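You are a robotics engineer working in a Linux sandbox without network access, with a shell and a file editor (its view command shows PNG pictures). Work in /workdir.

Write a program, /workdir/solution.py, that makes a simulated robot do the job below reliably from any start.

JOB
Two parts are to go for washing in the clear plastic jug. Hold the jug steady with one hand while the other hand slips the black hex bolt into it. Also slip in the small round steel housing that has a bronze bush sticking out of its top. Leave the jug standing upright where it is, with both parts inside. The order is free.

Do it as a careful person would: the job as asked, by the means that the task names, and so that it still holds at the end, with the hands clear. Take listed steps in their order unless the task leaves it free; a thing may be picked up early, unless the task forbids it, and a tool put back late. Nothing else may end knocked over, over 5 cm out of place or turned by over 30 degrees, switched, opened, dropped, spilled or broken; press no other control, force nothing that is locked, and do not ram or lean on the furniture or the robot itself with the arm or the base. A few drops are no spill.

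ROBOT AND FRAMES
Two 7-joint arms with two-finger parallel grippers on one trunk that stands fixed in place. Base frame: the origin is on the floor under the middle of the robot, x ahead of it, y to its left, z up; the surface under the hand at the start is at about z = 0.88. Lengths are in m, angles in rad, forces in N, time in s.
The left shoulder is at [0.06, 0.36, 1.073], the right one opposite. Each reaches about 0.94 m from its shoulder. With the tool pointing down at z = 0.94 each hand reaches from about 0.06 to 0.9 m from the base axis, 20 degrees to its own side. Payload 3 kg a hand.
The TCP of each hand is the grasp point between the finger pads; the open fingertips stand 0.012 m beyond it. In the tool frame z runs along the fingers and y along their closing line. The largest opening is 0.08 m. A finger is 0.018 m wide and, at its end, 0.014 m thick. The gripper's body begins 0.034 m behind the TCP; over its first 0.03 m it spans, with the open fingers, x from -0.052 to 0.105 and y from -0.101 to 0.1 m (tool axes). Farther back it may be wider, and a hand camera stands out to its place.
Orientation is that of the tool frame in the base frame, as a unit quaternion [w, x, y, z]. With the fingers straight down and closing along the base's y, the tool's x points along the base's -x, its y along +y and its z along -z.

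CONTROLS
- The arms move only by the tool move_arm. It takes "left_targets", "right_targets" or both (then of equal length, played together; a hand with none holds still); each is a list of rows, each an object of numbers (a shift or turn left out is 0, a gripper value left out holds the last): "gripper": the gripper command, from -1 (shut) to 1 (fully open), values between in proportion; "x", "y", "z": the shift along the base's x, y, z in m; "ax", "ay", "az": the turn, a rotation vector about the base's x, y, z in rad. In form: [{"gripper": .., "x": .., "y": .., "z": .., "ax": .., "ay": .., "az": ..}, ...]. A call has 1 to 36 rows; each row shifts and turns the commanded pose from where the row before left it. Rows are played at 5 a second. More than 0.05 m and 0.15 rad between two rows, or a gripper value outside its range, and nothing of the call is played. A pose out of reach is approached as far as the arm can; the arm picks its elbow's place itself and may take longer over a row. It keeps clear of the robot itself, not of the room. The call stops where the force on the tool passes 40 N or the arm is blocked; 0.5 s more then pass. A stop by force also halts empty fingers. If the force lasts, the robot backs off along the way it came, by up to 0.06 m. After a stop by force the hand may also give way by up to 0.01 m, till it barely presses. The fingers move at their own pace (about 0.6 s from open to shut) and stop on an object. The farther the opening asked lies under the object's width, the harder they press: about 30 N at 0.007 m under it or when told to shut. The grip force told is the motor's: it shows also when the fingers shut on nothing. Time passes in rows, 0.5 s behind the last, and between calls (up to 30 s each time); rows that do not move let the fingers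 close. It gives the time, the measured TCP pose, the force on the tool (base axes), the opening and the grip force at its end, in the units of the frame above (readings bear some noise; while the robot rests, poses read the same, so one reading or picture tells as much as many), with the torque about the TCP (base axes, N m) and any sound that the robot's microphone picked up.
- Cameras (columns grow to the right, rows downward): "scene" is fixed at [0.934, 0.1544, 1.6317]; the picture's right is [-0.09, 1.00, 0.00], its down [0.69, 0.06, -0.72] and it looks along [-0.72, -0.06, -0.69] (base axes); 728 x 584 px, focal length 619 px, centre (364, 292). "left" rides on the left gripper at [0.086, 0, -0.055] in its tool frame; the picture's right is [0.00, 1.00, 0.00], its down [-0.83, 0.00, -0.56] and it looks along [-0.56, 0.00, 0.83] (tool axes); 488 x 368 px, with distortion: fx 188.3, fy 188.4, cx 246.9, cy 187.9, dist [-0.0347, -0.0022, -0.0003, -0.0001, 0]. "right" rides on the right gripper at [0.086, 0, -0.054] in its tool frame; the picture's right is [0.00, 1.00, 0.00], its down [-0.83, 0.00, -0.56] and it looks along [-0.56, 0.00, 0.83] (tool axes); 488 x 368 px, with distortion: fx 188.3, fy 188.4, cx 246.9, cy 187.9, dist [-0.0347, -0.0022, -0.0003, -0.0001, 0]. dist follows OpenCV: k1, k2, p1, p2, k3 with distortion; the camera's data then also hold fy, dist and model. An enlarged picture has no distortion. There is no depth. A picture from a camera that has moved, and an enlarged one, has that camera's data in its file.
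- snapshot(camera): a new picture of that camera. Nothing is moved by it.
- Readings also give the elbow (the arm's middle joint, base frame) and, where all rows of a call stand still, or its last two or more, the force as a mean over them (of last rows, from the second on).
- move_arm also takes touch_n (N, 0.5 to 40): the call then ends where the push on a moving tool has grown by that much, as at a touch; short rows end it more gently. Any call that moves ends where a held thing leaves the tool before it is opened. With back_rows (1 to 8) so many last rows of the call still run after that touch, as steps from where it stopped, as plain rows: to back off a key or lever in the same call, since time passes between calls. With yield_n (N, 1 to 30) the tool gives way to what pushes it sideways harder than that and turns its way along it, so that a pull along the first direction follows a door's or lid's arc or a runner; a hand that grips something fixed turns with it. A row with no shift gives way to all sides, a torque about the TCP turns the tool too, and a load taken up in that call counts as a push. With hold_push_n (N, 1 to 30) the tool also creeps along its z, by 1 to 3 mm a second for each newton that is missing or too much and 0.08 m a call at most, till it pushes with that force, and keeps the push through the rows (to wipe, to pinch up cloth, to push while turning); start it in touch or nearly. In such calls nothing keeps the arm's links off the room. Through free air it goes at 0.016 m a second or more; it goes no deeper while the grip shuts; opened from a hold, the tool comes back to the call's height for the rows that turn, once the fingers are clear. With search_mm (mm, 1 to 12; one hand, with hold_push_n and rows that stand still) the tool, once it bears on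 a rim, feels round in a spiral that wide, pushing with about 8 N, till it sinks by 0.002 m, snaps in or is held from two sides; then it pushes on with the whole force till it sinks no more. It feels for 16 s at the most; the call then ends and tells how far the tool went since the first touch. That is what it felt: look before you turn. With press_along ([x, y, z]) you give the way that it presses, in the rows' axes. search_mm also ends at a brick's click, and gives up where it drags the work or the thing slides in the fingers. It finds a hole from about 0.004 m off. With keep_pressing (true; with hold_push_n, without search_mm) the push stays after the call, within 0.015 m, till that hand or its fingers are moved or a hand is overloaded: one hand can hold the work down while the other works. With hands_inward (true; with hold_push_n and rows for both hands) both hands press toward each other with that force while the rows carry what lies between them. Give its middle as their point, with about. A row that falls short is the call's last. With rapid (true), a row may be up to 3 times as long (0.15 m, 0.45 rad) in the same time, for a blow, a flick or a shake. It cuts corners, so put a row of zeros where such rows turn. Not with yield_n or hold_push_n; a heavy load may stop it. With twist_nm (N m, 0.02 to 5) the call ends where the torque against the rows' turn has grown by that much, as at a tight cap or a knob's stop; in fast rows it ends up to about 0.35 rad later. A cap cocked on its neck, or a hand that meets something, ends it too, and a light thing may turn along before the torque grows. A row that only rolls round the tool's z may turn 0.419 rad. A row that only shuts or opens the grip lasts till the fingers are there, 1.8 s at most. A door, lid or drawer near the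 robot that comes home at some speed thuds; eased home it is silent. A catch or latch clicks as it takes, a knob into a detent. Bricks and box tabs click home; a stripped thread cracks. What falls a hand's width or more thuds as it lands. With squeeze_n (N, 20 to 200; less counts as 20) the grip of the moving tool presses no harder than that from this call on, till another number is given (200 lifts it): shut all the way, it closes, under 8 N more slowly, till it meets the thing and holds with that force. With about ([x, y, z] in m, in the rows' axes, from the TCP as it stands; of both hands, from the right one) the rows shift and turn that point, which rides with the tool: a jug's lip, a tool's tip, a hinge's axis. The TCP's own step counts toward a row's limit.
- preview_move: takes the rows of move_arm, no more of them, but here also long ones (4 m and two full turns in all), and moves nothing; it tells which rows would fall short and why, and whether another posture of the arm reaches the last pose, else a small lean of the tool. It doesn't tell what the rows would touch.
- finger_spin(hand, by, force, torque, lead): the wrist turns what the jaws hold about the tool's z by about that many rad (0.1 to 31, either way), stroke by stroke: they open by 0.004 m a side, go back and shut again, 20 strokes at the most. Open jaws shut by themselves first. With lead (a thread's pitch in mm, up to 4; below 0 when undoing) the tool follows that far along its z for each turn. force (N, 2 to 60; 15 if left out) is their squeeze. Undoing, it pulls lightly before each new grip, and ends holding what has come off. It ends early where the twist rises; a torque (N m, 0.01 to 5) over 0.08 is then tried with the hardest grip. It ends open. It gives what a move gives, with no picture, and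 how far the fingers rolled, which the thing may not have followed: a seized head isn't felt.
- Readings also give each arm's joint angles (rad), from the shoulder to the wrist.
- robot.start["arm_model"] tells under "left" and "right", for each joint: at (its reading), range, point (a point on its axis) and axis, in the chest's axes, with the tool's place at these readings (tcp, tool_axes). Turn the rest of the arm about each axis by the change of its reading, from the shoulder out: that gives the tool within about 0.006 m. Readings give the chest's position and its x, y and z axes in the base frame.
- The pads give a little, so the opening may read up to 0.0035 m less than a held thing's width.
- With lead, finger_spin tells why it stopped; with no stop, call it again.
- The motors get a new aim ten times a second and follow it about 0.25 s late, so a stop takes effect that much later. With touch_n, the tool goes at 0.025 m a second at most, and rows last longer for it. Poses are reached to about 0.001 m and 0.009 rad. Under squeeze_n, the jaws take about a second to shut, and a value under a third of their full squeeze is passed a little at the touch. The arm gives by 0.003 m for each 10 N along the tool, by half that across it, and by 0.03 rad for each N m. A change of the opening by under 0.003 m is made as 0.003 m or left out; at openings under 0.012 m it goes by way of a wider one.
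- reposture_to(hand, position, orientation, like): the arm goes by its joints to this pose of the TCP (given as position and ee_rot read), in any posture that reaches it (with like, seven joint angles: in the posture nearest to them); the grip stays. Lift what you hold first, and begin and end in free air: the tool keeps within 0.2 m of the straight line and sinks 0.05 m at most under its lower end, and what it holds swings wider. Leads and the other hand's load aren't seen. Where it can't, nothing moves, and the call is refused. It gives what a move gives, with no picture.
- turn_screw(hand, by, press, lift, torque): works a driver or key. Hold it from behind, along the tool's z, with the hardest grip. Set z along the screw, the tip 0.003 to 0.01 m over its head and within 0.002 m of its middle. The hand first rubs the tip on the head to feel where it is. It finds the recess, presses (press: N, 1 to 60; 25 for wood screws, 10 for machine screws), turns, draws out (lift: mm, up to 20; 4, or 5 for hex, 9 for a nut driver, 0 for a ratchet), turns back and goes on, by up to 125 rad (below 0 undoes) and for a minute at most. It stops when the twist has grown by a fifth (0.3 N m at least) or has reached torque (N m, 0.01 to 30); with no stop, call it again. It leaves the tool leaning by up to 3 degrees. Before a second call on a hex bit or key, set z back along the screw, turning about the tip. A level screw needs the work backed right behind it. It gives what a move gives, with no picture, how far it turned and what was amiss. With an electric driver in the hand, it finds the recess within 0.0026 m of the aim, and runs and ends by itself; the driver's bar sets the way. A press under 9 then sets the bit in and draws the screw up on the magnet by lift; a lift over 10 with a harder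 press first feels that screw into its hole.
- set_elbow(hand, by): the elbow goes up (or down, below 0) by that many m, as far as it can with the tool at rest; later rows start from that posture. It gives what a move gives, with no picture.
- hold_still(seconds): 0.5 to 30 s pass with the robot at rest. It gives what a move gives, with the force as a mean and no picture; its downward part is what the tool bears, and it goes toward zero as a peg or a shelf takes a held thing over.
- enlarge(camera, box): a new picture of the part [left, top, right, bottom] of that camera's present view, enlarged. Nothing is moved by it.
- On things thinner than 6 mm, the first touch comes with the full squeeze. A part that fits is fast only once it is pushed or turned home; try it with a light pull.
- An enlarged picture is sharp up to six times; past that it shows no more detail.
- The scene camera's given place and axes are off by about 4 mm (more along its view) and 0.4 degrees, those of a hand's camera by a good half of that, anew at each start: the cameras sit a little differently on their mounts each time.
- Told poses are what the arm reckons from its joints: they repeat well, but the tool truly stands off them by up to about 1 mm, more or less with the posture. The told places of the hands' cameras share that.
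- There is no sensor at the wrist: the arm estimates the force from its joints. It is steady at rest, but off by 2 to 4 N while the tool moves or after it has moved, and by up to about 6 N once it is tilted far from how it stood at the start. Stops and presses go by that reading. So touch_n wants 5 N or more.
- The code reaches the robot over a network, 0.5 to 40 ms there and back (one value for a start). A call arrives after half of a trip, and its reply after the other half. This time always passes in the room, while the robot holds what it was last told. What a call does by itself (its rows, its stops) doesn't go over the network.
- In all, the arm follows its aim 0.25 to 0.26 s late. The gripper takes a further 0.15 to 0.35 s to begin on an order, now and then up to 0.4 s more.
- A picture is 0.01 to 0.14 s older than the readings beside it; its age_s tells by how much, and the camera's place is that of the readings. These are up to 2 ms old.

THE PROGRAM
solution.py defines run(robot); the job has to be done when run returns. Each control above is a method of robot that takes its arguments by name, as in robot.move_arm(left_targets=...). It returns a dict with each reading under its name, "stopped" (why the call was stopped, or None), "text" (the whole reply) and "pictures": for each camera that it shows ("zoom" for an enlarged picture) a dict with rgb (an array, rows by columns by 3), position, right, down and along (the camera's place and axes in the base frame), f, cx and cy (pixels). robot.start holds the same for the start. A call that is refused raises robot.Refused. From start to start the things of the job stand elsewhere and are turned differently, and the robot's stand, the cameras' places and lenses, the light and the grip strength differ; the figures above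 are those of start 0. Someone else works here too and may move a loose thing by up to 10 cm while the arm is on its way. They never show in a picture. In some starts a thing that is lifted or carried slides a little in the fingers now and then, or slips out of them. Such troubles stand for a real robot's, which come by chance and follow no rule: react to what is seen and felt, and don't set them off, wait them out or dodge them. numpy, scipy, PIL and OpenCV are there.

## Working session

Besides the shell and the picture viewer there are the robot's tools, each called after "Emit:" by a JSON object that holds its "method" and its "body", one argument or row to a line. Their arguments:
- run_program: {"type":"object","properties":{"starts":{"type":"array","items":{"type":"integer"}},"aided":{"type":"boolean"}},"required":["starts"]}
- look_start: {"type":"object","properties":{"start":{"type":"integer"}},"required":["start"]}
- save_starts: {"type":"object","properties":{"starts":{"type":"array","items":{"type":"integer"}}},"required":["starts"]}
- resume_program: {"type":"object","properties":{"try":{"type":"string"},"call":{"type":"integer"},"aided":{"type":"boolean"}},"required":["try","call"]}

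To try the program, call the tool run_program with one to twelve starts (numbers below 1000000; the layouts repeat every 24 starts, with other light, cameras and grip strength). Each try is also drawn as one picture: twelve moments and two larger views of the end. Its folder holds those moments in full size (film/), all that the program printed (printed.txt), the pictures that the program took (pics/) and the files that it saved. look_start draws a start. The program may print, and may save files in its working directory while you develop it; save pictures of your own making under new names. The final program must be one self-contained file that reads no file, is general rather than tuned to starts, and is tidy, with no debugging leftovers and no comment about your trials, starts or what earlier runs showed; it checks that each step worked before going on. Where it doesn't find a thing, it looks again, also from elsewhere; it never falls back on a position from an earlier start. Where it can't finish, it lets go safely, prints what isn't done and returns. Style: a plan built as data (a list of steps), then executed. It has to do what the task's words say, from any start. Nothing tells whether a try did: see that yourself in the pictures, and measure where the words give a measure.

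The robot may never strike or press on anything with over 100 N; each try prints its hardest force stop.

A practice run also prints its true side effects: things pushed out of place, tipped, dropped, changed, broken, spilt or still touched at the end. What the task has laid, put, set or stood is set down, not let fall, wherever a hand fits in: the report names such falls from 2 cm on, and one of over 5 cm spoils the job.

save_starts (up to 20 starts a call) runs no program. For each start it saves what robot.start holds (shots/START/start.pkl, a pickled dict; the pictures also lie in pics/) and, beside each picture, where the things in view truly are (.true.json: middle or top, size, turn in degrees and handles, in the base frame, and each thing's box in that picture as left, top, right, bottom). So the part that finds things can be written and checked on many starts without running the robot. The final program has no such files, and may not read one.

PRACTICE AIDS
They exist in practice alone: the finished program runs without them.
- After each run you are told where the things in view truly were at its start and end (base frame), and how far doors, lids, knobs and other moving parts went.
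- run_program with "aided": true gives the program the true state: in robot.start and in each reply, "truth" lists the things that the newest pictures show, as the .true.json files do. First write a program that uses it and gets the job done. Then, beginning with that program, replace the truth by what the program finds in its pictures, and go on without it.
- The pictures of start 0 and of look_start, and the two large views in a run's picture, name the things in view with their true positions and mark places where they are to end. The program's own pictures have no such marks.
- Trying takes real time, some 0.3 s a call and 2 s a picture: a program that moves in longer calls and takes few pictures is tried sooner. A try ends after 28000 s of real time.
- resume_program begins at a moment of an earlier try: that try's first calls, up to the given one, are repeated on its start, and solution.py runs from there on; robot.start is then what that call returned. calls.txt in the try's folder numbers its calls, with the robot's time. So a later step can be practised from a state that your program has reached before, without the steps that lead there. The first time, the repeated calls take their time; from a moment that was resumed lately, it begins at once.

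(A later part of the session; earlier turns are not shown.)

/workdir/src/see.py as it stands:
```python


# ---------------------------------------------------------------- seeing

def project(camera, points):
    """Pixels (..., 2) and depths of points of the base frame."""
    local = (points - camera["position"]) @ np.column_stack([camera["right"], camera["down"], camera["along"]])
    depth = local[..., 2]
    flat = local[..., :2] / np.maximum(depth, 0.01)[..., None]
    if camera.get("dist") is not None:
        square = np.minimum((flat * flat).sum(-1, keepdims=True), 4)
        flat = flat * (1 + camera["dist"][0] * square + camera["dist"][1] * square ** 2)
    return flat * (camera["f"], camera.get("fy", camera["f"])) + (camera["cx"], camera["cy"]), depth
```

```bash
cd /workdir; ls; wc -l src/*.py; cat mk.sh; cat src/head.py src/kin.py
```

```text
__pycache__
e1.py
e2.py
e3.py
e4.py
e5.py
e6.py
geo.py
mk.sh
mont.py
offl.py
pics
runs
shots
solution.py
src
start0
tab.py
   40 src/dev_log.py
   27 src/dev_truth.py
   48 src/explib.py
   39 src/head.py
  223 src/job.py
  250 src/kin.py
  132 src/kin_old.py
  375 src/plan.py
   76 src/rig.py
   13 src/see.py
 1223 total
#!/bin/bash
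cd /workdir/src; F="head.py kin.py plan.py see.py rig.py job.py"
case $1 in truth) F="$F dev_truth.py dev_log.py";; log) F="$F dev_log.py";; esac
cat $F > ../solution.py; python3 -m py_compile ../solution.py && wc -l ../solution.py
"""Put the bush housing and the hex bolt into the clear jug while the other hand holds the jug.

The program finds the three things by matching their outlines in the pictures, chooses which hand
holds and how, builds a list of steps and executes it. A step that fails its check leads to a new
look and a new plan.
"""
from dataclasses import dataclass, replace
from itertools import product

import cv2
import numpy as np
from scipy.sparse.csgraph import dijkstra
from scipy.spatial.transform import Rotation

HANDS = ("left", "right")
OTHER = {"left": "right", "right": "left"}
UP = np.array([0.0, 0.0, 1.0])

# Heights (m): the bench top, what may stand on it where the work is, and what may stand at its far ends.
BENCH = 0.88
CLUTTER_HEIGHT = 0.07
TALL_HEIGHT = 0.25
WORK_HALF_WIDTH = 0.54

# The jug, measured from the middle of its foot; its x axis points at the handle.
JUG_HEIGHT = 0.145
JUG_FLOOR = 0.004
RIM_RADIUS = 0.0594
FOOT_RADIUS = 0.0505
HANDLE_WIDTH = 0.022
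HANDLE_LINE = np.array([(0.058, 0.134), (0.08, 0.135), (0.089, 0.132), (0.0945, 0.125), (0.096, 0.116), (0.0946, 0.03)])
WALL_THICKNESS = 0.003
SPOUT_FLANK_ANGLE = 0.55
SPOUT_FLANK_OFFSET = 0.021

# The parts as stacks of cylinders (radius, from, to) along their own z axis.
HOUSING_STACK = ((0.034, 0.0, 0.008), (0.0245, 0.008, 0.03), (0.012, 0.03, 0.046))
BOLT_STACK = ((0.006, -0.026, 0.0185), (0.01, 0.0185, 0.026))


# ---------------------------------------------------------------- geometry

def unit(v):
    v = np.asarray(v, float)
    return v / (np.linalg.norm(v, axis=-1, keepdims=True) + 1e-12)


def heading(angle):
    return np.stack([np.cos(angle), np.sin(angle), np.zeros_like(angle, float)], -1)


def turn(axis, angle):
    """Rotation matrices about one axis, for an angle or an array of angles."""
    K = np.cross(np.eye(3), unit(axis))
    angle = np.asarray(angle, float)[..., None, None]
    return np.eye(3) + np.sin(angle) * K + (1 - np.cos(angle)) * (K @ K)


def apply(R, v):
    return (R @ v[..., None])[..., 0]


def inverse(R):
    return np.swapaxes(R, -1, -2)


def angle_about(axis, u, v):
    return np.arctan2(np.cross(u, v) @ axis, (u * v).sum(-1) - (u @ axis) * (v @ axis))


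def two_turns(first, second, u, v, branch):
    """Angles about two perpendicular axes that take u to v; NaN where there are none."""
    a, b = v @ first, u @ second
    square = (u * u).sum(-1) - a * a - b * b
    c = branch * np.sqrt(np.where(square > 0, square, np.nan))
    between = np.multiply.outer(a, first) + np.multiply.outer(b, second) + np.multiply.outer(c, np.cross(first, second))
    return angle_about(first, between, v), angle_about(second, u, between)


def wrapped(angle):
    return (angle + np.pi) % (2 * np.pi) - np.pi


def from_quat(q):
    return Rotation.from_quat(np.roll(q, -1)).as_matrix()


def to_quat(R):
    return np.roll(Rotation.from_matrix(R).as_quat(), 1).tolist()


def twist(old, new):
    """The rotation vector that takes one orientation to another."""
    return Rotation.from_matrix(new @ old.T).as_rotvec()


def tool_frame(fingers, closing):
    z = unit(fingers)
    y = unit(closing - (closing @ z) * z)
    return np.column_stack([np.cross(y, z), y, z])


def ring(radius, z, count):
    return heading(np.linspace(0, 2 * np.pi, count, endpoint=False)) * np.reshape(radius, (-1, 1)) + UP * z


def rim_radius(angle):
    """Radius of the jug's rim, with the spout opposite the handle."""
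    return RIM_RADIUS + 0.012 * np.exp(-(wrapped(angle - np.pi) / 0.27) ** 2)


def polyline(points, count):
    run = np.r_[0, np.cumsum(np.linalg.norm(np.diff(points, axis=0), axis=1))]
    return np.column_stack([np.interp(np.linspace(0, run[-1], count), run, column) for column in points.T])


def jug_shell():
    rim = rim_radius(np.linspace(0, 2 * np.pi, 60, endpoint=False))
    rings = [ring(rim, JUG_HEIGHT, 60)]
    rings += [ring(np.interp(z, (0, JUG_HEIGHT), (FOOT_RADIUS, RIM_RADIUS - 0.001)), z, 30) for z in np.linspace(0.01, 0.13, 7)]
    rings += [np.insert(polyline(HANDLE_LINE + 0.003, 14), 1, side * HANDLE_WIDTH / 2, axis=1) for side in (-1, 1)]
    return np.vstack(rings)


def stack_shell(stack):
    return np.vstack([ring(r, z, int(6 + 400 * r)) for r, low, high in stack for z in (low, high)])


SHELLS = {"jug": jug_shell(), "housing": stack_shell(HOUSING_STACK), "bolt": stack_shell(BOLT_STACK)}


@dataclass
class Thing:
    """A rigid thing: its kind, and its own frame in the base frame."""
    kind: str
    pos: np.ndarray
    rot: np.ndarray

    def place(self, points):
        return points @ self.rot.T + self.pos

    def shell(self):
        return self.place(SHELLS[self.kind])


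# ---------------------------------------------------------------- the robot's shape and kinematics

def hand_boxes(opening):
    """Boxes (low corner, high corner) in the tool frame: body, fittings, camera, then the four finger boxes."""
    w = opening / 2
    boxes = [((-0.02, -0.101, -0.06), (0.02, 0.101, -0.034)), ((-0.03, -0.103, -0.112), (0.03, 0.103, -0.06)),
             ((-0.052, -0.018, -0.08), (-0.02, 0.018, -0.037)), ((0.074, -0.014, -0.084), (0.108, 0.014, -0.046)),
             ((0.03, -0.007, -0.112), (0.09, 0.007, -0.072))]
    for near, far in ((w, w + 0.014), (-w - 0.014, -w)):
        boxes.append(((-0.009, near, -0.01), (0.009, far, 0.012)))
    for near, far in ((w + 0.008, w + 0.026), (-w - 0.026, -w - 0.008)):
        boxes.append(((-0.0105, near, -0.034), (0.0105, far, -0.01)))
    return np.array(boxes)


BODY = slice(0, 5)
CAMERA_PLACE, CAMERA_AXIS = np.array([0.086, 0, -0.055]), np.array([-0.56, 0, 0.83])


def box_gap(pos, rot, boxes, points):
    """Least distance between points of the base frame and boxes that ride on each of the given tool poses."""
    local = ((points - pos[..., None, :]) @ rot).astype(np.float32)
    least = np.full(local.shape[:-2], np.inf, np.float32)
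    for low, high in boxes.astype(np.float32):
        outside = np.maximum(np.maximum(low - local, local - high), 0)
        least = np.minimum(least, np.einsum("...k,...k", outside, outside).min(-1))
    return np.sqrt(least)


def lowest(pos, rot, boxes):
    """Height of the lowest corner of the boxes for each tool pose."""
    rise = rot[..., 2, :]
    return pos[..., 2] + (rise @ boxes.mean(1).T - np.abs(rise) @ (boxes[:, 1] - boxes[:, 0]).T / 2).min(-1)


def ball_gap(a, radius_a, b, radius_b):
    """Least gap between each set of balls in a (..., m, 3) and the one set b (k, 3)."""
    a, b = (a - b[0]).astype(np.float32), (b - b[0]).astype(np.float32)
    square = (a * a).sum(-1)[..., None] + (b * b).sum(-1) - 2 * a @ b.T
    return ((np.sqrt(np.maximum(square, 0)) - np.float32(radius_b)).min(-1) - radius_a).min(-1)


class Arm:
    """Kinematics of one arm, and balls that cover it."""

    SWINGS = np.array([0, 0.08, 0.17, 0.28, 0.42, 0.6, 0.85, 1.2, 1.7, 2.4])

    def __init__(self, start, hand):
        model = start["arm_model"][hand]
        chest = np.array(start["chest position"], float)
        self.side = 1 if hand == "left" else -1
        self.at = np.array(model["at"], float)
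        self.low, self.high = np.array(model["range"], float).T
        self.point = np.array(model["point"], float) + chest
        self.axis = unit(model["axis"])
        self.tcp = np.array(model["tcp"], float) + chest
        self.rot = Rotation.from_matrix(np.array(model["tool_axes"], float).T).as_matrix()
        offset = self.point[6] - self.point[5]
        self.knuckle = offset - (offset @ self.axis[6]) * self.axis[6]
        self.rest = np.array([0.3, 0.0, 0.2, 1.9, 0.0, 1.1, 0.0])
        self.cover()

    def cover(self):
        p, a, tool = self.point, self.axis, self.rot[:, 2]
        upper, fore, knuckle = unit(p[2] - p[1]), a[4] * np.sign(a[4] @ (p[4] - p[3])), p[5] + self.knuckle
        balls = [(0, p[0] - UP * d, 0.07) for d in (0.12, 0.22)]
        balls += [(1, p[1] + a[1] * d, 0.062) for d in (-0.07, 0, 0.07)]
        balls += [(2, p[1] + upper * d, 0.062) for d in (0.12, 0.2, 0.28)]
        balls += [(3, p[3] + a[3] * d, 0.06) for d in (-0.055, 0, 0.055)]
        balls += [(4, p[4] - fore * d - a[5] * s, r) for d, s, r in (
            (0.31, 0, 0.062), (0.23, 0, 0.062), (0.17, 0.04, 0.05), (0.12, 0.075, 0.04), (0.07, 0.085, 0.04),
            (0, 0.08, 0.054), (0, 0.04, 0.054))]
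        balls += [(5, p[5] + a[5] * 0.008, 0.052), (5, p[5] + self.knuckle / 2, 0.052)]
        balls += [(5, knuckle + tool * d, 0.049) for d in (-0.038, 0, 0.035)]
        hand = [(0, 0, -0.132, 0.047), (0, 0.06 * self.side, -0.124, 0.034), (0, -0.07 * self.side, -0.112, 0.024)]
        hand += [(0, y, -0.052, 0.024) for y in np.linspace(-0.081, 0.081, 7)]
        hand += [(0, y, -0.084, 0.031) for y in np.linspace(-0.078, 0.078, 6)]
        hand += [(-0.035, 0, -0.058, 0.028), (0.091, 0, -0.065, 0.022), (0.06, 0, -0.09, 0.016)]
        self.arm_balls = len(balls) + 3
        hand += [(0, y, -0.012, 0.026) for y in (-0.028, 0.028)]
        balls += [(6, self.tcp + self.rot @ ball[:3], ball[3]) for ball in hand]
        self.link, self.centre, self.radius = (np.array(column) for column in zip(*balls))

    def links(self, q):
        """Rigid motion (R, t) of each link from the model's posture, for joint angles of shape (..., 7)."""
        R, t, Rs, ts = np.eye(3), np.zeros(3), [], []
        for i in range(7):
            J = turn(self.axis[i], q[..., i] - self.at[i])
            t = t + apply(R, self.point[i] - J @ self.point[i])
            R = R @ J
            Rs.append(R)
            ts.append(t)
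        return np.stack(Rs, -3), np.stack(ts, -2)

    def pose(self, q):
        R, t = self.links(q)
        return R[..., 6, :, :] @ self.tcp + t[..., 6, :], R[..., 6, :, :] @ self.rot

    def balls(self, q):
        R, t = self.links(q)
        return np.concatenate([self.centre[self.link == i] @ inverse(R[..., i, :, :]) + t[..., i, None, :] for i in range(7)], -2)

    def postures(self, pos, rot):
        """Closed-form joint angles (n, k, 7) for n poses, over both branches of wrist and shoulder; NaN where none."""
        a, shoulder, elbow, wrist = self.axis, self.point[0], self.point[3], self.point[4]
        M = (rot @ self.rot.T)[:, None]
        outward = apply(inverse(M), (pos - shoulder)[:, None])
        d7 = angle_about(a[6], outward, self.knuckle) + np.r_[self.SWINGS, -self.SWINGS[1:], np.pi]
        M6 = M @ turn(a[6], -d7)
        to_shoulder = shoulder - pos[:, None] - M6 @ (wrist - self.tcp)
        u, v = wrist - elbow, shoulder - elbow
        cosine = (u @ u + v @ v - (to_shoulder ** 2).sum(-1)) / (2 * np.linalg.norm(u) * np.linalg.norm(v))
        d4 = angle_about(a[3], u, v) - np.arccos(np.where(np.abs(cosine) < 1, cosine, np.nan))
        R4 = turn(a[3], d4)
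        found = []
        for flip in (1, -1):
            d5, d6 = two_turns(a[4], a[5], apply(inverse(M6), to_shoulder), inverse(R4) @ v + elbow - wrist, flip)
            M3 = M6 @ inverse(R4 @ turn(a[4], d5) @ turn(a[5], d6))
            for lean in (1, -1):
                d1, d2 = two_turns(a[0], a[1], a[2], M3 @ a[2], lean)
                d3 = angle_about(a[2], a[1], inverse(turn(a[0], d1) @ turn(a[1], d2)) @ M3 @ a[1])
                found.append(np.stack([d1, d2, d3, d4, d5, d6, d7], -1))
        return self.low + (np.concatenate(found, 1) + self.at - self.low) % (2 * np.pi)

    def strain(self, q):
        """How awkward a posture is: far from rest, near a joint's end or near full stretch; inf if unusable."""
        room = np.minimum(q - self.low, self.high - q)
        cost = ((q - self.rest) ** 2) @ np.array([0.12, 0.06, 0.15, 0.0, 0.06, 0.03, 0.015])
        cost += 5 * (np.maximum(0.45 - room, 0) ** 2).sum(-1) + 3 * np.maximum(1.1 - q[..., 3], 0) ** 2
        return np.where((room.min(-1) > 0.1) & (q[..., 3] > 0.66), cost, np.inf)

    def follow(self, pos, rot, q, rounds=12):
        """Joint angles for poses near the postures q, by damped least squares, and which poses were met."""
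        for _ in range(rounds):
            R, t = self.links(q)
            p = R[..., 6, :, :] @ self.tcp + t[..., 6, :]
            miss = rot @ inverse(R[..., 6, :, :] @ self.rot)
            miss = Rotation.from_matrix(miss.reshape(-1, 3, 3)).as_rotvec().reshape(p.shape)
            error = np.concatenate([pos - p, 0.3 * miss], -1)
            axes = apply(R, self.axis)
            Jt = np.concatenate([np.cross(axes, p[..., None, :] - apply(R, self.point) - t), 0.3 * axes], -1)
            step = Jt @ np.linalg.solve(inverse(Jt) @ Jt + 2e-4 * np.eye(6), error[..., None])
            q = np.clip(q + np.clip(step[..., 0], -0.3, 0.3), self.low + 0.05, self.high - 0.05)
        return q, np.linalg.norm(error, axis=-1) < 0.001
```

```bash
cd /workdir; cat src/plan.py
```

```text
# ---------------------------------------------------------------- choosing grips

TILTS = np.radians([0, 15, -15, 30, -30, 42, -42, 54, -54])
YAWS = np.radians(np.arange(0, 360, 15))
DOWN = tool_frame(-UP, np.array([0.0, 1.0, 0.0]))
HALF_TURN = np.diag([-1.0, -1.0, 1.0])
LOOSEN = 0.014


class Moves:
    """A table of straight approaches, one to a row.

    pos, rot: the tool's end pose; back: from there to where the approach begins; width: of what is gripped;
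    opening: of the fingers around it; load: pose (4 x 4) of the carried part in the tool frame; cost: lower is better.
    """

    def __init__(self, **columns):
        self.__dict__.update(columns)

    @classmethod
    def of(cls, rows):
        return cls(**{name: np.array([row[name] for row in rows]) for name in rows[0]})

    @classmethod
    def joined(cls, tables):
        return cls(**{name: np.concatenate([vars(t)[name] for t in tables]) for name in vars(tables[0])})

    def __getitem__(self, index):
        return Moves(**{name: column[index] for name, column in vars(self).items()})

    def __len__(self):
        return np.size(self.cost)

    def first(self, count):
        return [self[i] for i in range(min(count, len(self)))]

    def costing(self, extra):
        """The rows that stay usable with this extra cost, cheapest first."""
        cost = self.cost + extra
        order = np.argsort(cost)[:np.isfinite(cost).sum()]
        return Moves(**{**vars(self), "cost": cost})[order]

    def following(self, old, new):
        """The same approaches after their thing has gone from old to new."""
        R = new.rot @ old.rot.T
        return Moves(**{**vars(self), "pos": (self.pos - old.pos) @ R.T + new.pos, "rot": R @ self.rot, "back": self.back @ R.T})

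    def track(self, count):
        return self.pos[:, None] + np.linspace(0, 1, count)[:, None] * self.back[:, None]


def tightness(gap, least, ample):
    """Cost of a gap: nothing from ample on, 1 at least, unusable under that."""
    return np.where(gap >= least, (np.maximum(ample - gap, 0) / (ample - least)) ** 2, np.inf)


def tip_drop(rot):
    """How far the fingertips' lowest corner lies under the TCP."""
    return -0.012 * rot[2, 2] + 0.009 * abs(rot[2, 0]) + 0.02 * abs(rot[2, 1])


def headroom(balls, radius):
    """Least height of each set of balls over whatever may stand on the bench."""
    aside = np.minimum(np.abs(balls[..., 1]) + radius - WORK_HALF_WIDTH, balls[..., 0] + radius - 0.3)
    over_tall = np.maximum(balls[..., 2] - radius - BENCH - TALL_HEIGHT, -aside)
    return np.minimum(balls[..., 2] - radius - BENCH - CLUTTER_HEIGHT, over_tall).min(-1)


def self_gap(arm, balls):
    """Gap between the wrist or hand and the same arm's column and shoulder."""
    near, far = np.flatnonzero(arm.link <= 2)[:-1], arm.link >= 5
    distance = np.linalg.norm(balls[..., near, None, :] - balls[..., None, far, :], axis=-1)
    return (distance - arm.radius[near, None] - arm.radius[far]).min((-1, -2))


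def jug_gap(jug, balls, radius):
    if jug is None:
        return np.full(balls.shape[:-2], np.inf)
    x, y, z = np.moveaxis((balls - jug.pos) @ jug.rot, -1, 0)
    above = np.maximum(z - JUG_HEIGHT, 0)
    body = np.hypot(x, y) - RIM_RADIUS - 0.002
    slab = np.hypot(np.maximum(np.abs(x - 0.015) - 0.087, 0), np.maximum(np.abs(y) - 0.013, 0))
    return (np.hypot(np.maximum(np.minimum(body, slab), 0), above) - radius).min(-1)


def fitted(arm, moves, jug):
    """The moves that this arm can make, each with its postures at the end (q) and at the beginning (q_back)."""
    if len(moves):
        q = arm.postures(moves.pos, moves.rot)
        strain = arm.strain(q)
        order = np.argsort(strain, 1)[:, :6]
        q, strain = np.take_along_axis(q, order[:, :, None], 1), np.take_along_axis(strain, order, 1)
        balls = arm.balls(np.nan_to_num(q))
        links, radius = balls[:, :, 5:arm.arm_balls], arm.radius[5:arm.arm_balls]
        strain += tightness(headroom(links, radius), -0.015, 0.02) + tightness(jug_gap(jug, links, radius), 0.005, 0.03)
        strain += tightness(self_gap(arm, balls), 0.01, 0.04)
        moves = Moves(**vars(moves), q=q[np.arange(len(q)), strain.argmin(1)]).costing(strain.min(1))
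    if not len(moves):
        return moves
    moves.q_back, met = arm.follow(moves.pos + moves.back, moves.rot, moves.q, 8)
    moves.balls = arm.balls(np.stack([moves.q, (moves.q + moves.q_back) / 2, moves.q_back], 1))
    swing = np.abs(moves.q_back - moves.q).max(1)
    return moves.costing(np.where(met & (swing < 0.9), 0.3 * arm.strain(moves.q_back) + swing ** 2, np.inf))


def holds(jug):
    """Ways to hold the jug: by the handle's bar, by its top, or by the rim with the hand leaning clear of the mouth."""
    rows = []

    def add(pos, rot, width, cost):
        opening = width + 0.03
        for flip in (np.eye(3), HALF_TURN):
            rows.append(dict(pos=pos, rot=rot @ flip, back=-0.06 * rot[:, 2], width=width, opening=opening, cost=cost))

    x, y = np.eye(3)[:2]
    for pitch, skew in product(np.radians([30, 45, 60, 75]), np.radians([0, 14, -14, 27, -27])):
        add(np.array([0.0955, 0, 0.112]), turn(UP, skew) @ turn(y, pitch) @ DOWN, HANDLE_WIDTH, 1.5 * skew ** 2)
    for pitch, roll in product(np.radians([0, 15, 30]), np.radians([0, 14, -14, 25, -25])):
        add(np.array([0.084, 0, 0.133]), turn(x, roll) @ turn(y, pitch) @ DOWN, HANDLE_WIDTH, 0.3 + 2.5 * roll ** 2)
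    for side, lean in product((1, -1), np.radians([48, 58, 66])):
        rot = turn(y, 0.12) @ turn(x, -side * lean) @ tool_frame(-UP, x)
        pos = np.array([RIM_RADIUS + 0.0008, side * SPOUT_FLANK_OFFSET, JUG_HEIGHT + tip_drop(rot) - 0.0098])
        around = turn(UP, side * (np.pi - SPOUT_FLANK_ANGLE))
        add(around @ pos, around @ rot, WALL_THICKNESS, 2.5)
    moves = Moves.of(rows).following(Thing("jug", np.zeros(3), np.eye(3)), jug)
    body = hand_boxes(0)[BODY]
    return moves.costing(0.3 * tightness(box_gap(moves.pos, moves.rot, body, jug.shell()), 0.002, 0.006)
                         + 0.5 * tightness(lowest(moves.pos, moves.rot, body) - BENCH - CLUTTER_HEIGHT, 0.003, 0.02))


def stands(part):
    return part.kind == "housing" and part.rot[2, 2] > 0.9


def picks(part, obstacles):
    """Ways to take a part off the bench: a standing housing by its bush, anything else across its axis."""
    rows = []

    def add(place, rot, width, cost, group=0):
        load = np.eye(4)
        load[:3, :3], load[:3, 3] = rot.T @ part.rot, rot.T @ (part.pos - place)
        rows.append(dict(pos=place, rot=rot, back=0.1 * rot[:, 2] / rot[2, 2], width=width,
                         opening=min(width + 0.026, 0.08), cost=cost, group=group, load=load))

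    x, y = np.eye(3)[:2]
    axis = part.rot[:, 2]
    if stands(part):
        radius, foot, _ = HOUSING_STACK[2]
        for (group, tilt), yaw in product(enumerate(TILTS), YAWS):
            rot = turn(UP, yaw) @ turn(y, tilt) @ DOWN
            add(part.pos + UP * (foot + 0.0015 + tip_drop(rot)), rot, 2 * radius, 0.8 * tilt ** 2, group)
    elif abs(axis[2]) > 0.9:
        radius, low, high = max(HOUSING_STACK if part.kind == "housing" else BOLT_STACK, key=lambda c: axis[2] * c[1])
        top = max(part.place(UP * low), part.place(UP * high), key=lambda p: p[2])
        for tilt, yaw in product(TILTS[:3], YAWS):
            add(top - UP * 0.004, turn(UP, yaw) @ turn(y, tilt) @ DOWN, 2 * radius, 2 * tilt ** 2)
    else:
        width, stations = (0.012, (0.001, -0.009)) if part.kind == "bolt" else (0.049, (0.02,))
        for station, tilt, skew, roll, end in product(stations, TILTS[:5], (0, 0.25, -0.25), (0, 0.12, -0.12), (0, np.pi)):
            rot = turn(UP, np.arctan2(axis[1], axis[0]) + end + skew) @ turn(x, roll) @ turn(y, tilt) @ DOWN
            place = part.place(UP * station)
            place[2] = max(place[2] + 0.004, BENCH + 0.0017 + tip_drop(rot), part.shell()[:, 2].max() - 0.028)
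            add(place, rot, width, 2 * tilt ** 2 + 8 * skew ** 2 + 50 * roll ** 2 + 30 * abs(station - stations[0]))
    moves = Moves.of(rows)
    boxes = hand_boxes(moves.opening[0])
    gap = box_gap(moves.track(5), moves.rot[:, None], boxes, obstacles).min(1)
    return moves.costing(2 * tightness(gap, 0.005, 0.02) + tightness(lowest(moves.pos, moves.rot, boxes[BODY]) - BENCH, 0.03, 0.045))


def carried(kind, load):
    return SHELLS[kind] @ inverse(load[..., :3, :3]) + load[..., None, :3, 3]


def box_points(boxes, spacing):
    """Points along the edges of boxes."""
    points = []
    for low, high in boxes:
        steps = [np.linspace(a, b, int((b - a) / spacing) + 2) for a, b in zip(low, high)]
        grid = np.stack(np.meshgrid(*steps), -1).reshape(-1, 3)
        points.append(grid[(np.isclose(grid, low) | np.isclose(grid, high)).sum(1) >= 2])
    return np.vstack(points)


def drops(jug, kind, pick, tilts):
    """Ways to lower the part, gripped as in pick, into the jug's mouth as deep as the gripper's body allows."""
    rows = []
    part = carried(kind, pick.load)
    middle = (part.min(0) + part.max(0)) / 2
    for tilt, yaw, (entry, slant) in product(tilts, YAWS, ((0, 0), (0.012, 0), (0.013, 0.4))):
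        rot = turn(UP, yaw) @ turn(np.eye(3)[1], tilt) @ DOWN
        aside = heading(yaw) * (1 if tilt > 0 else -1)
        way = UP + slant * aside
        bottom = (part @ rot[2]).min()
        for height in (-0.028, -0.018, -0.008, 0.002, 0.012, 0.022):
            depth = -(height + bottom)
            if depth > 0.011:
                pos = jug.pos + UP * (JUG_HEIGHT + height) + aside * (entry - slant * depth) - (rot @ middle) * (1 - UP)
                rows.append(dict(pos=pos, rot=rot, back=way * (depth + 0.055), cost=22 * (height + 0.028) + 10 * entry,
                                 group=pick.group, load=pick.load, opening=min(pick.width + LOOSEN, 0.08)))
    moves = Moves.of(rows)
    boxes = hand_boxes(moves.opening[0])
    moves = moves.costing(0.3 * tightness(box_gap(moves.pos, moves.rot, boxes[BODY], jug.shell()[:90]), 0.005, 0.008))
    inside = np.vstack([part, box_points(boxes[5:], 1)]) @ inverse(moves.rot) + (moves.pos - jug.pos)[:, None]
    sunk = JUG_HEIGHT + 0.004 - inside[..., 2]
    at_rim = inside + sunk[..., None] * (moves.back / moves.back[:, 2:])[:, None]
    wall = np.interp(inside[..., 2], (0, JUG_HEIGHT), (FOOT_RADIUS, RIM_RADIUS)) - 0.002
    gap = np.minimum(wall - np.linalg.norm(inside[..., :2], axis=-1), RIM_RADIUS - 0.002 - np.linalg.norm(at_rim[..., :2], axis=-1))
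    return moves.costing(tightness(np.where(sunk > 0, gap, 1).min(1), 0.005, 0.016))


def beside_holder(arm, moves, kind, holder, hold, most=30):
    """The best of these moves that keep clear of the other arm as it holds the jug."""
    if not len(moves):
        return moves
    theirs, n = holder.balls(hold.q), arm.arm_balls
    hands = ball_gap(moves.balls[:, :, n:-2], arm.radius[n:-2], theirs[n:-2], holder.radius[n:-2]).min(1)
    moves = moves.costing(1.5 * tightness(hands, 0.003, 0.035))[:4 * most]
    links = np.minimum(ball_gap(moves.balls[:, :, :n], arm.radius[:n], theirs, holder.radius),
                       ball_gap(moves.balls[:, :, n:], arm.radius[n:], theirs[:n], holder.radius[:n])).min(1)
    moves = moves.costing(1.5 * tightness(links, 0.01, 0.05))[:most]
    if not len(moves):
        return moves
    own = box_points(hand_boxes(moves.opening[0]), 0.02)
    points = np.concatenate([np.broadcast_to(own, (len(moves), *own.shape)), carried(kind, moves.load)], 1) @ inverse(moves.rot)
    swept = (points[:, None] + moves.track(7)[:, :, None]).reshape(len(moves), -1, 3)
    return moves.costing(1.5 * tightness(box_gap(hold.pos, hold.rot, hand_boxes(hold.width), swept), 0.007, 0.025))


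@dataclass
class Errand:
    """How one part gets into the jug; early means that it has to be picked up before the jug is held."""
    kind: str
    pick: Moves
    early: bool
    cost: float


def drops_for(arm, jug, part, pick):
    """The drops that this arm can make after these picks; a standing housing stays upright."""
    if not len(pick):
        return pick
    if stands(part):
        tables = [drops(jug, part.kind, pick[pick.group == g][0], TILTS[[g]]) for g in np.unique(pick.group)]
        return fitted(arm, Moves.joined(tables), jug)
    return fitted(arm, drops(jug, part.kind, pick[0], TILTS), jug)


def best_errand(arm, kind, pick, drop, holder, hold):
    drop = beside_holder(arm, drop, kind, holder, hold, 60)
    errands = []
    for group in np.unique(drop.group) if len(drop) else ():
        ways = pick[pick.group == group]
        free = beside_holder(arm, ways[:40], kind, holder, hold, 4)
        cost = drop.cost[drop.group == group][0]
        errands.append(Errand(kind, ways[0], True, cost + ways.cost[0] + 2.0))
        if len(free):
            errands.append(Errand(kind, free[0], False, cost + free.cost[0]))
    return min(errands, key=lambda e: e.cost, default=None)


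def choose(arms, jug, parts, held):
    """The holding hand, its hold and the errands (for the first part at least) that cost least, or None.

    held tells what each hand has now. A hold is kept unless another is clearly better; a part in hand stays there.
    """
    best, missed = (np.inf, None), 12.0
    for hand in HANDS:
        holder, arm = arms[hand], arms[OTHER[hand]]
        mine, theirs = held.get(hand), held.get(OTHER[hand])
        if mine and mine.kind != "jug":
            continue
        options = []
        for i, part in enumerate(parts):
            if theirs and theirs.kind == part.kind:
                pick = Moves.of([vars(theirs.move)])
            else:
                pick = fitted(arm, picks(part, np.vstack([t.shell() for t in [jug] + parts[i + 1:]])), jug)
            options.append((pick, drops_for(arm, jug, part, pick)))
        floor = [pick.cost[0] + drop.cost[0] if len(drop) else missed for pick, drop in options]
        table = fitted(holder, holds(jug), jug)
        candidates = ([(-2.0, mine.move)] if mine else []) + [(hold.cost, hold) for hold in table.first(len(table))]
        for cost, hold in candidates if len(options[0][1]) else ():
            errands = []
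            for i, part in enumerate(parts):
                if cost + sum(floor[i:]) >= best[0]:
                    break
                errand = best_errand(arm, part.kind, *options[i], holder, hold)
                cost += errand.cost if errand else missed if errands else np.inf
                errands += [errand] if errand else []
            else:
                best = min(best, (cost, (hand, hold, errands)), key=lambda b: b[0])
    return best[1]


def stations(poses):
    """A table of places for the tool to go to, with no approach."""
    return Moves.of([dict(pos=pos, rot=rot, back=np.zeros(3), cost=0.0) for pos, rot in poses])


def vantages(target, distance):
    """Tool poses from which the hand's camera looks at the target from that far."""
    rots = [turn(UP, yaw) @ turn(np.eye(3)[1], tilt) @ DOWN for yaw, tilt in product(YAWS, (-0.25, 0, 0.25))]
    return stations((target - rot @ (CAMERA_PLACE + distance * CAMERA_AXIS), rot) for rot in rots)


def waiting_places(side, height, rot):
    """Tool poses over a hand's own side of the bench, turned about the vertical only."""
    return stations((np.array([x, side * y, height]), turn(UP, yaw) @ rot)
                    for x, y, yaw in product((0.42, 0.52), (0.15, 0.25, 0.35, 0.45, 0.58), YAWS[::2]))


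# ---------------------------------------------------------------- ways through free air

class Airspace:
    """Joint paths for one arm that keep clear of the bench, the jug, the other arm and itself."""

    MARGIN = 0.03

    def __init__(self, arm, other, other_q, jug=None, load=None):
        self.arm, self.jug, self.load = arm, jug, load
        self.theirs = other.balls(other_q), other.radius

    def gap(self, q):
        balls, radius = self.arm.balls(q), self.arm.radius
        gap = self_gap(self.arm, balls)
        if self.load is not None:
            pos, rot = self.arm.pose(q)
            points = self.load @ inverse(rot) + pos[..., None, :]
            balls, radius = np.concatenate([balls, points], -2), np.r_[radius, np.full(len(self.load), 0.008)]
        balls, radius = balls[..., 5:, :], radius[5:]
        gap = np.minimum(gap, np.minimum(headroom(balls, radius), ball_gap(balls, radius, *self.theirs)))
        return np.minimum(gap, jug_gap(self.jug, balls, radius))

    def path(self, start, goal):
        """Postures that lead from start to goal, or None. The margin narrows toward an end that is itself tight."""
        ends = np.array([start, goal])
        end_gaps = self.gap(ends)
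        end_pos, end_rot = self.arm.pose(ends)

        def free(q):
            pos, rot = self.arm.pose(q)
            away = np.linalg.norm(pos[:, None] - end_pos, axis=-1) + 0.05 * np.linalg.norm(q[:, None] - ends, axis=-1)
            ok = self.gap(q) >= np.minimum(self.MARGIN, (end_gaps - 0.003 + 0.12 * away).min(1))
            if self.load is not None:
                ok &= rot[:, 2, 2] < end_rot[:, 2, 2].max() + 0.25
                ok &= (pos[:, 0] > end_pos[:, 0].min() - 0.03) & (pos[:, 2] < end_pos[:, 2].max() + 0.12)
            return ok

        def open_between(a, b):
            return free(np.linspace(a, b, int(np.abs(b - a).max() / 0.04) + 3)).all()

        if open_between(start, goal):
            return [goal]
        rng = np.random.default_rng(0)
        for count, spread in ((300, 0.25), (900, 0.6)):
            nodes = start + np.clip(rng.uniform(-0.2, 1.2, (count, 1)), 0, 1) * (goal - start)
            nodes = np.clip(nodes + rng.normal(0, spread, (count, 7)) * rng.uniform(0.3, 1, (count, 1)), self.arm.low + 0.1, self.arm.high - 0.1)
            raised = [self.arm.follow(end_pos + UP * rise, end_rot, ends)[0] for rise in (0.05, 0.1, 0.16)]
            nodes = np.vstack(raised + [nodes[nodes[:, 3] > 0.66]])
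            nodes = np.vstack([ends, nodes[free(nodes)][:160]])
            lengths = np.linalg.norm((nodes[:, None] - nodes) * np.array([2, 2, 1.5, 1.5, 1, 1, 0.5]), axis=-1) + 0.4
            for _ in range(400):
                distance, before = dijkstra(lengths, indices=0, return_predecessors=True)
                if not np.isfinite(distance[1]):
                    break
                route = [1]
                while route[0]:
                    route.insert(0, before[route[0]])
                shut = next(((a, b) for a, b in zip(route, route[1:]) if not open_between(nodes[a], nodes[b])), None)
                if shut is None:
                    return list(nodes[route[1:]])
                lengths[shut] = lengths[shut[::-1]] = np.inf
        return None
```

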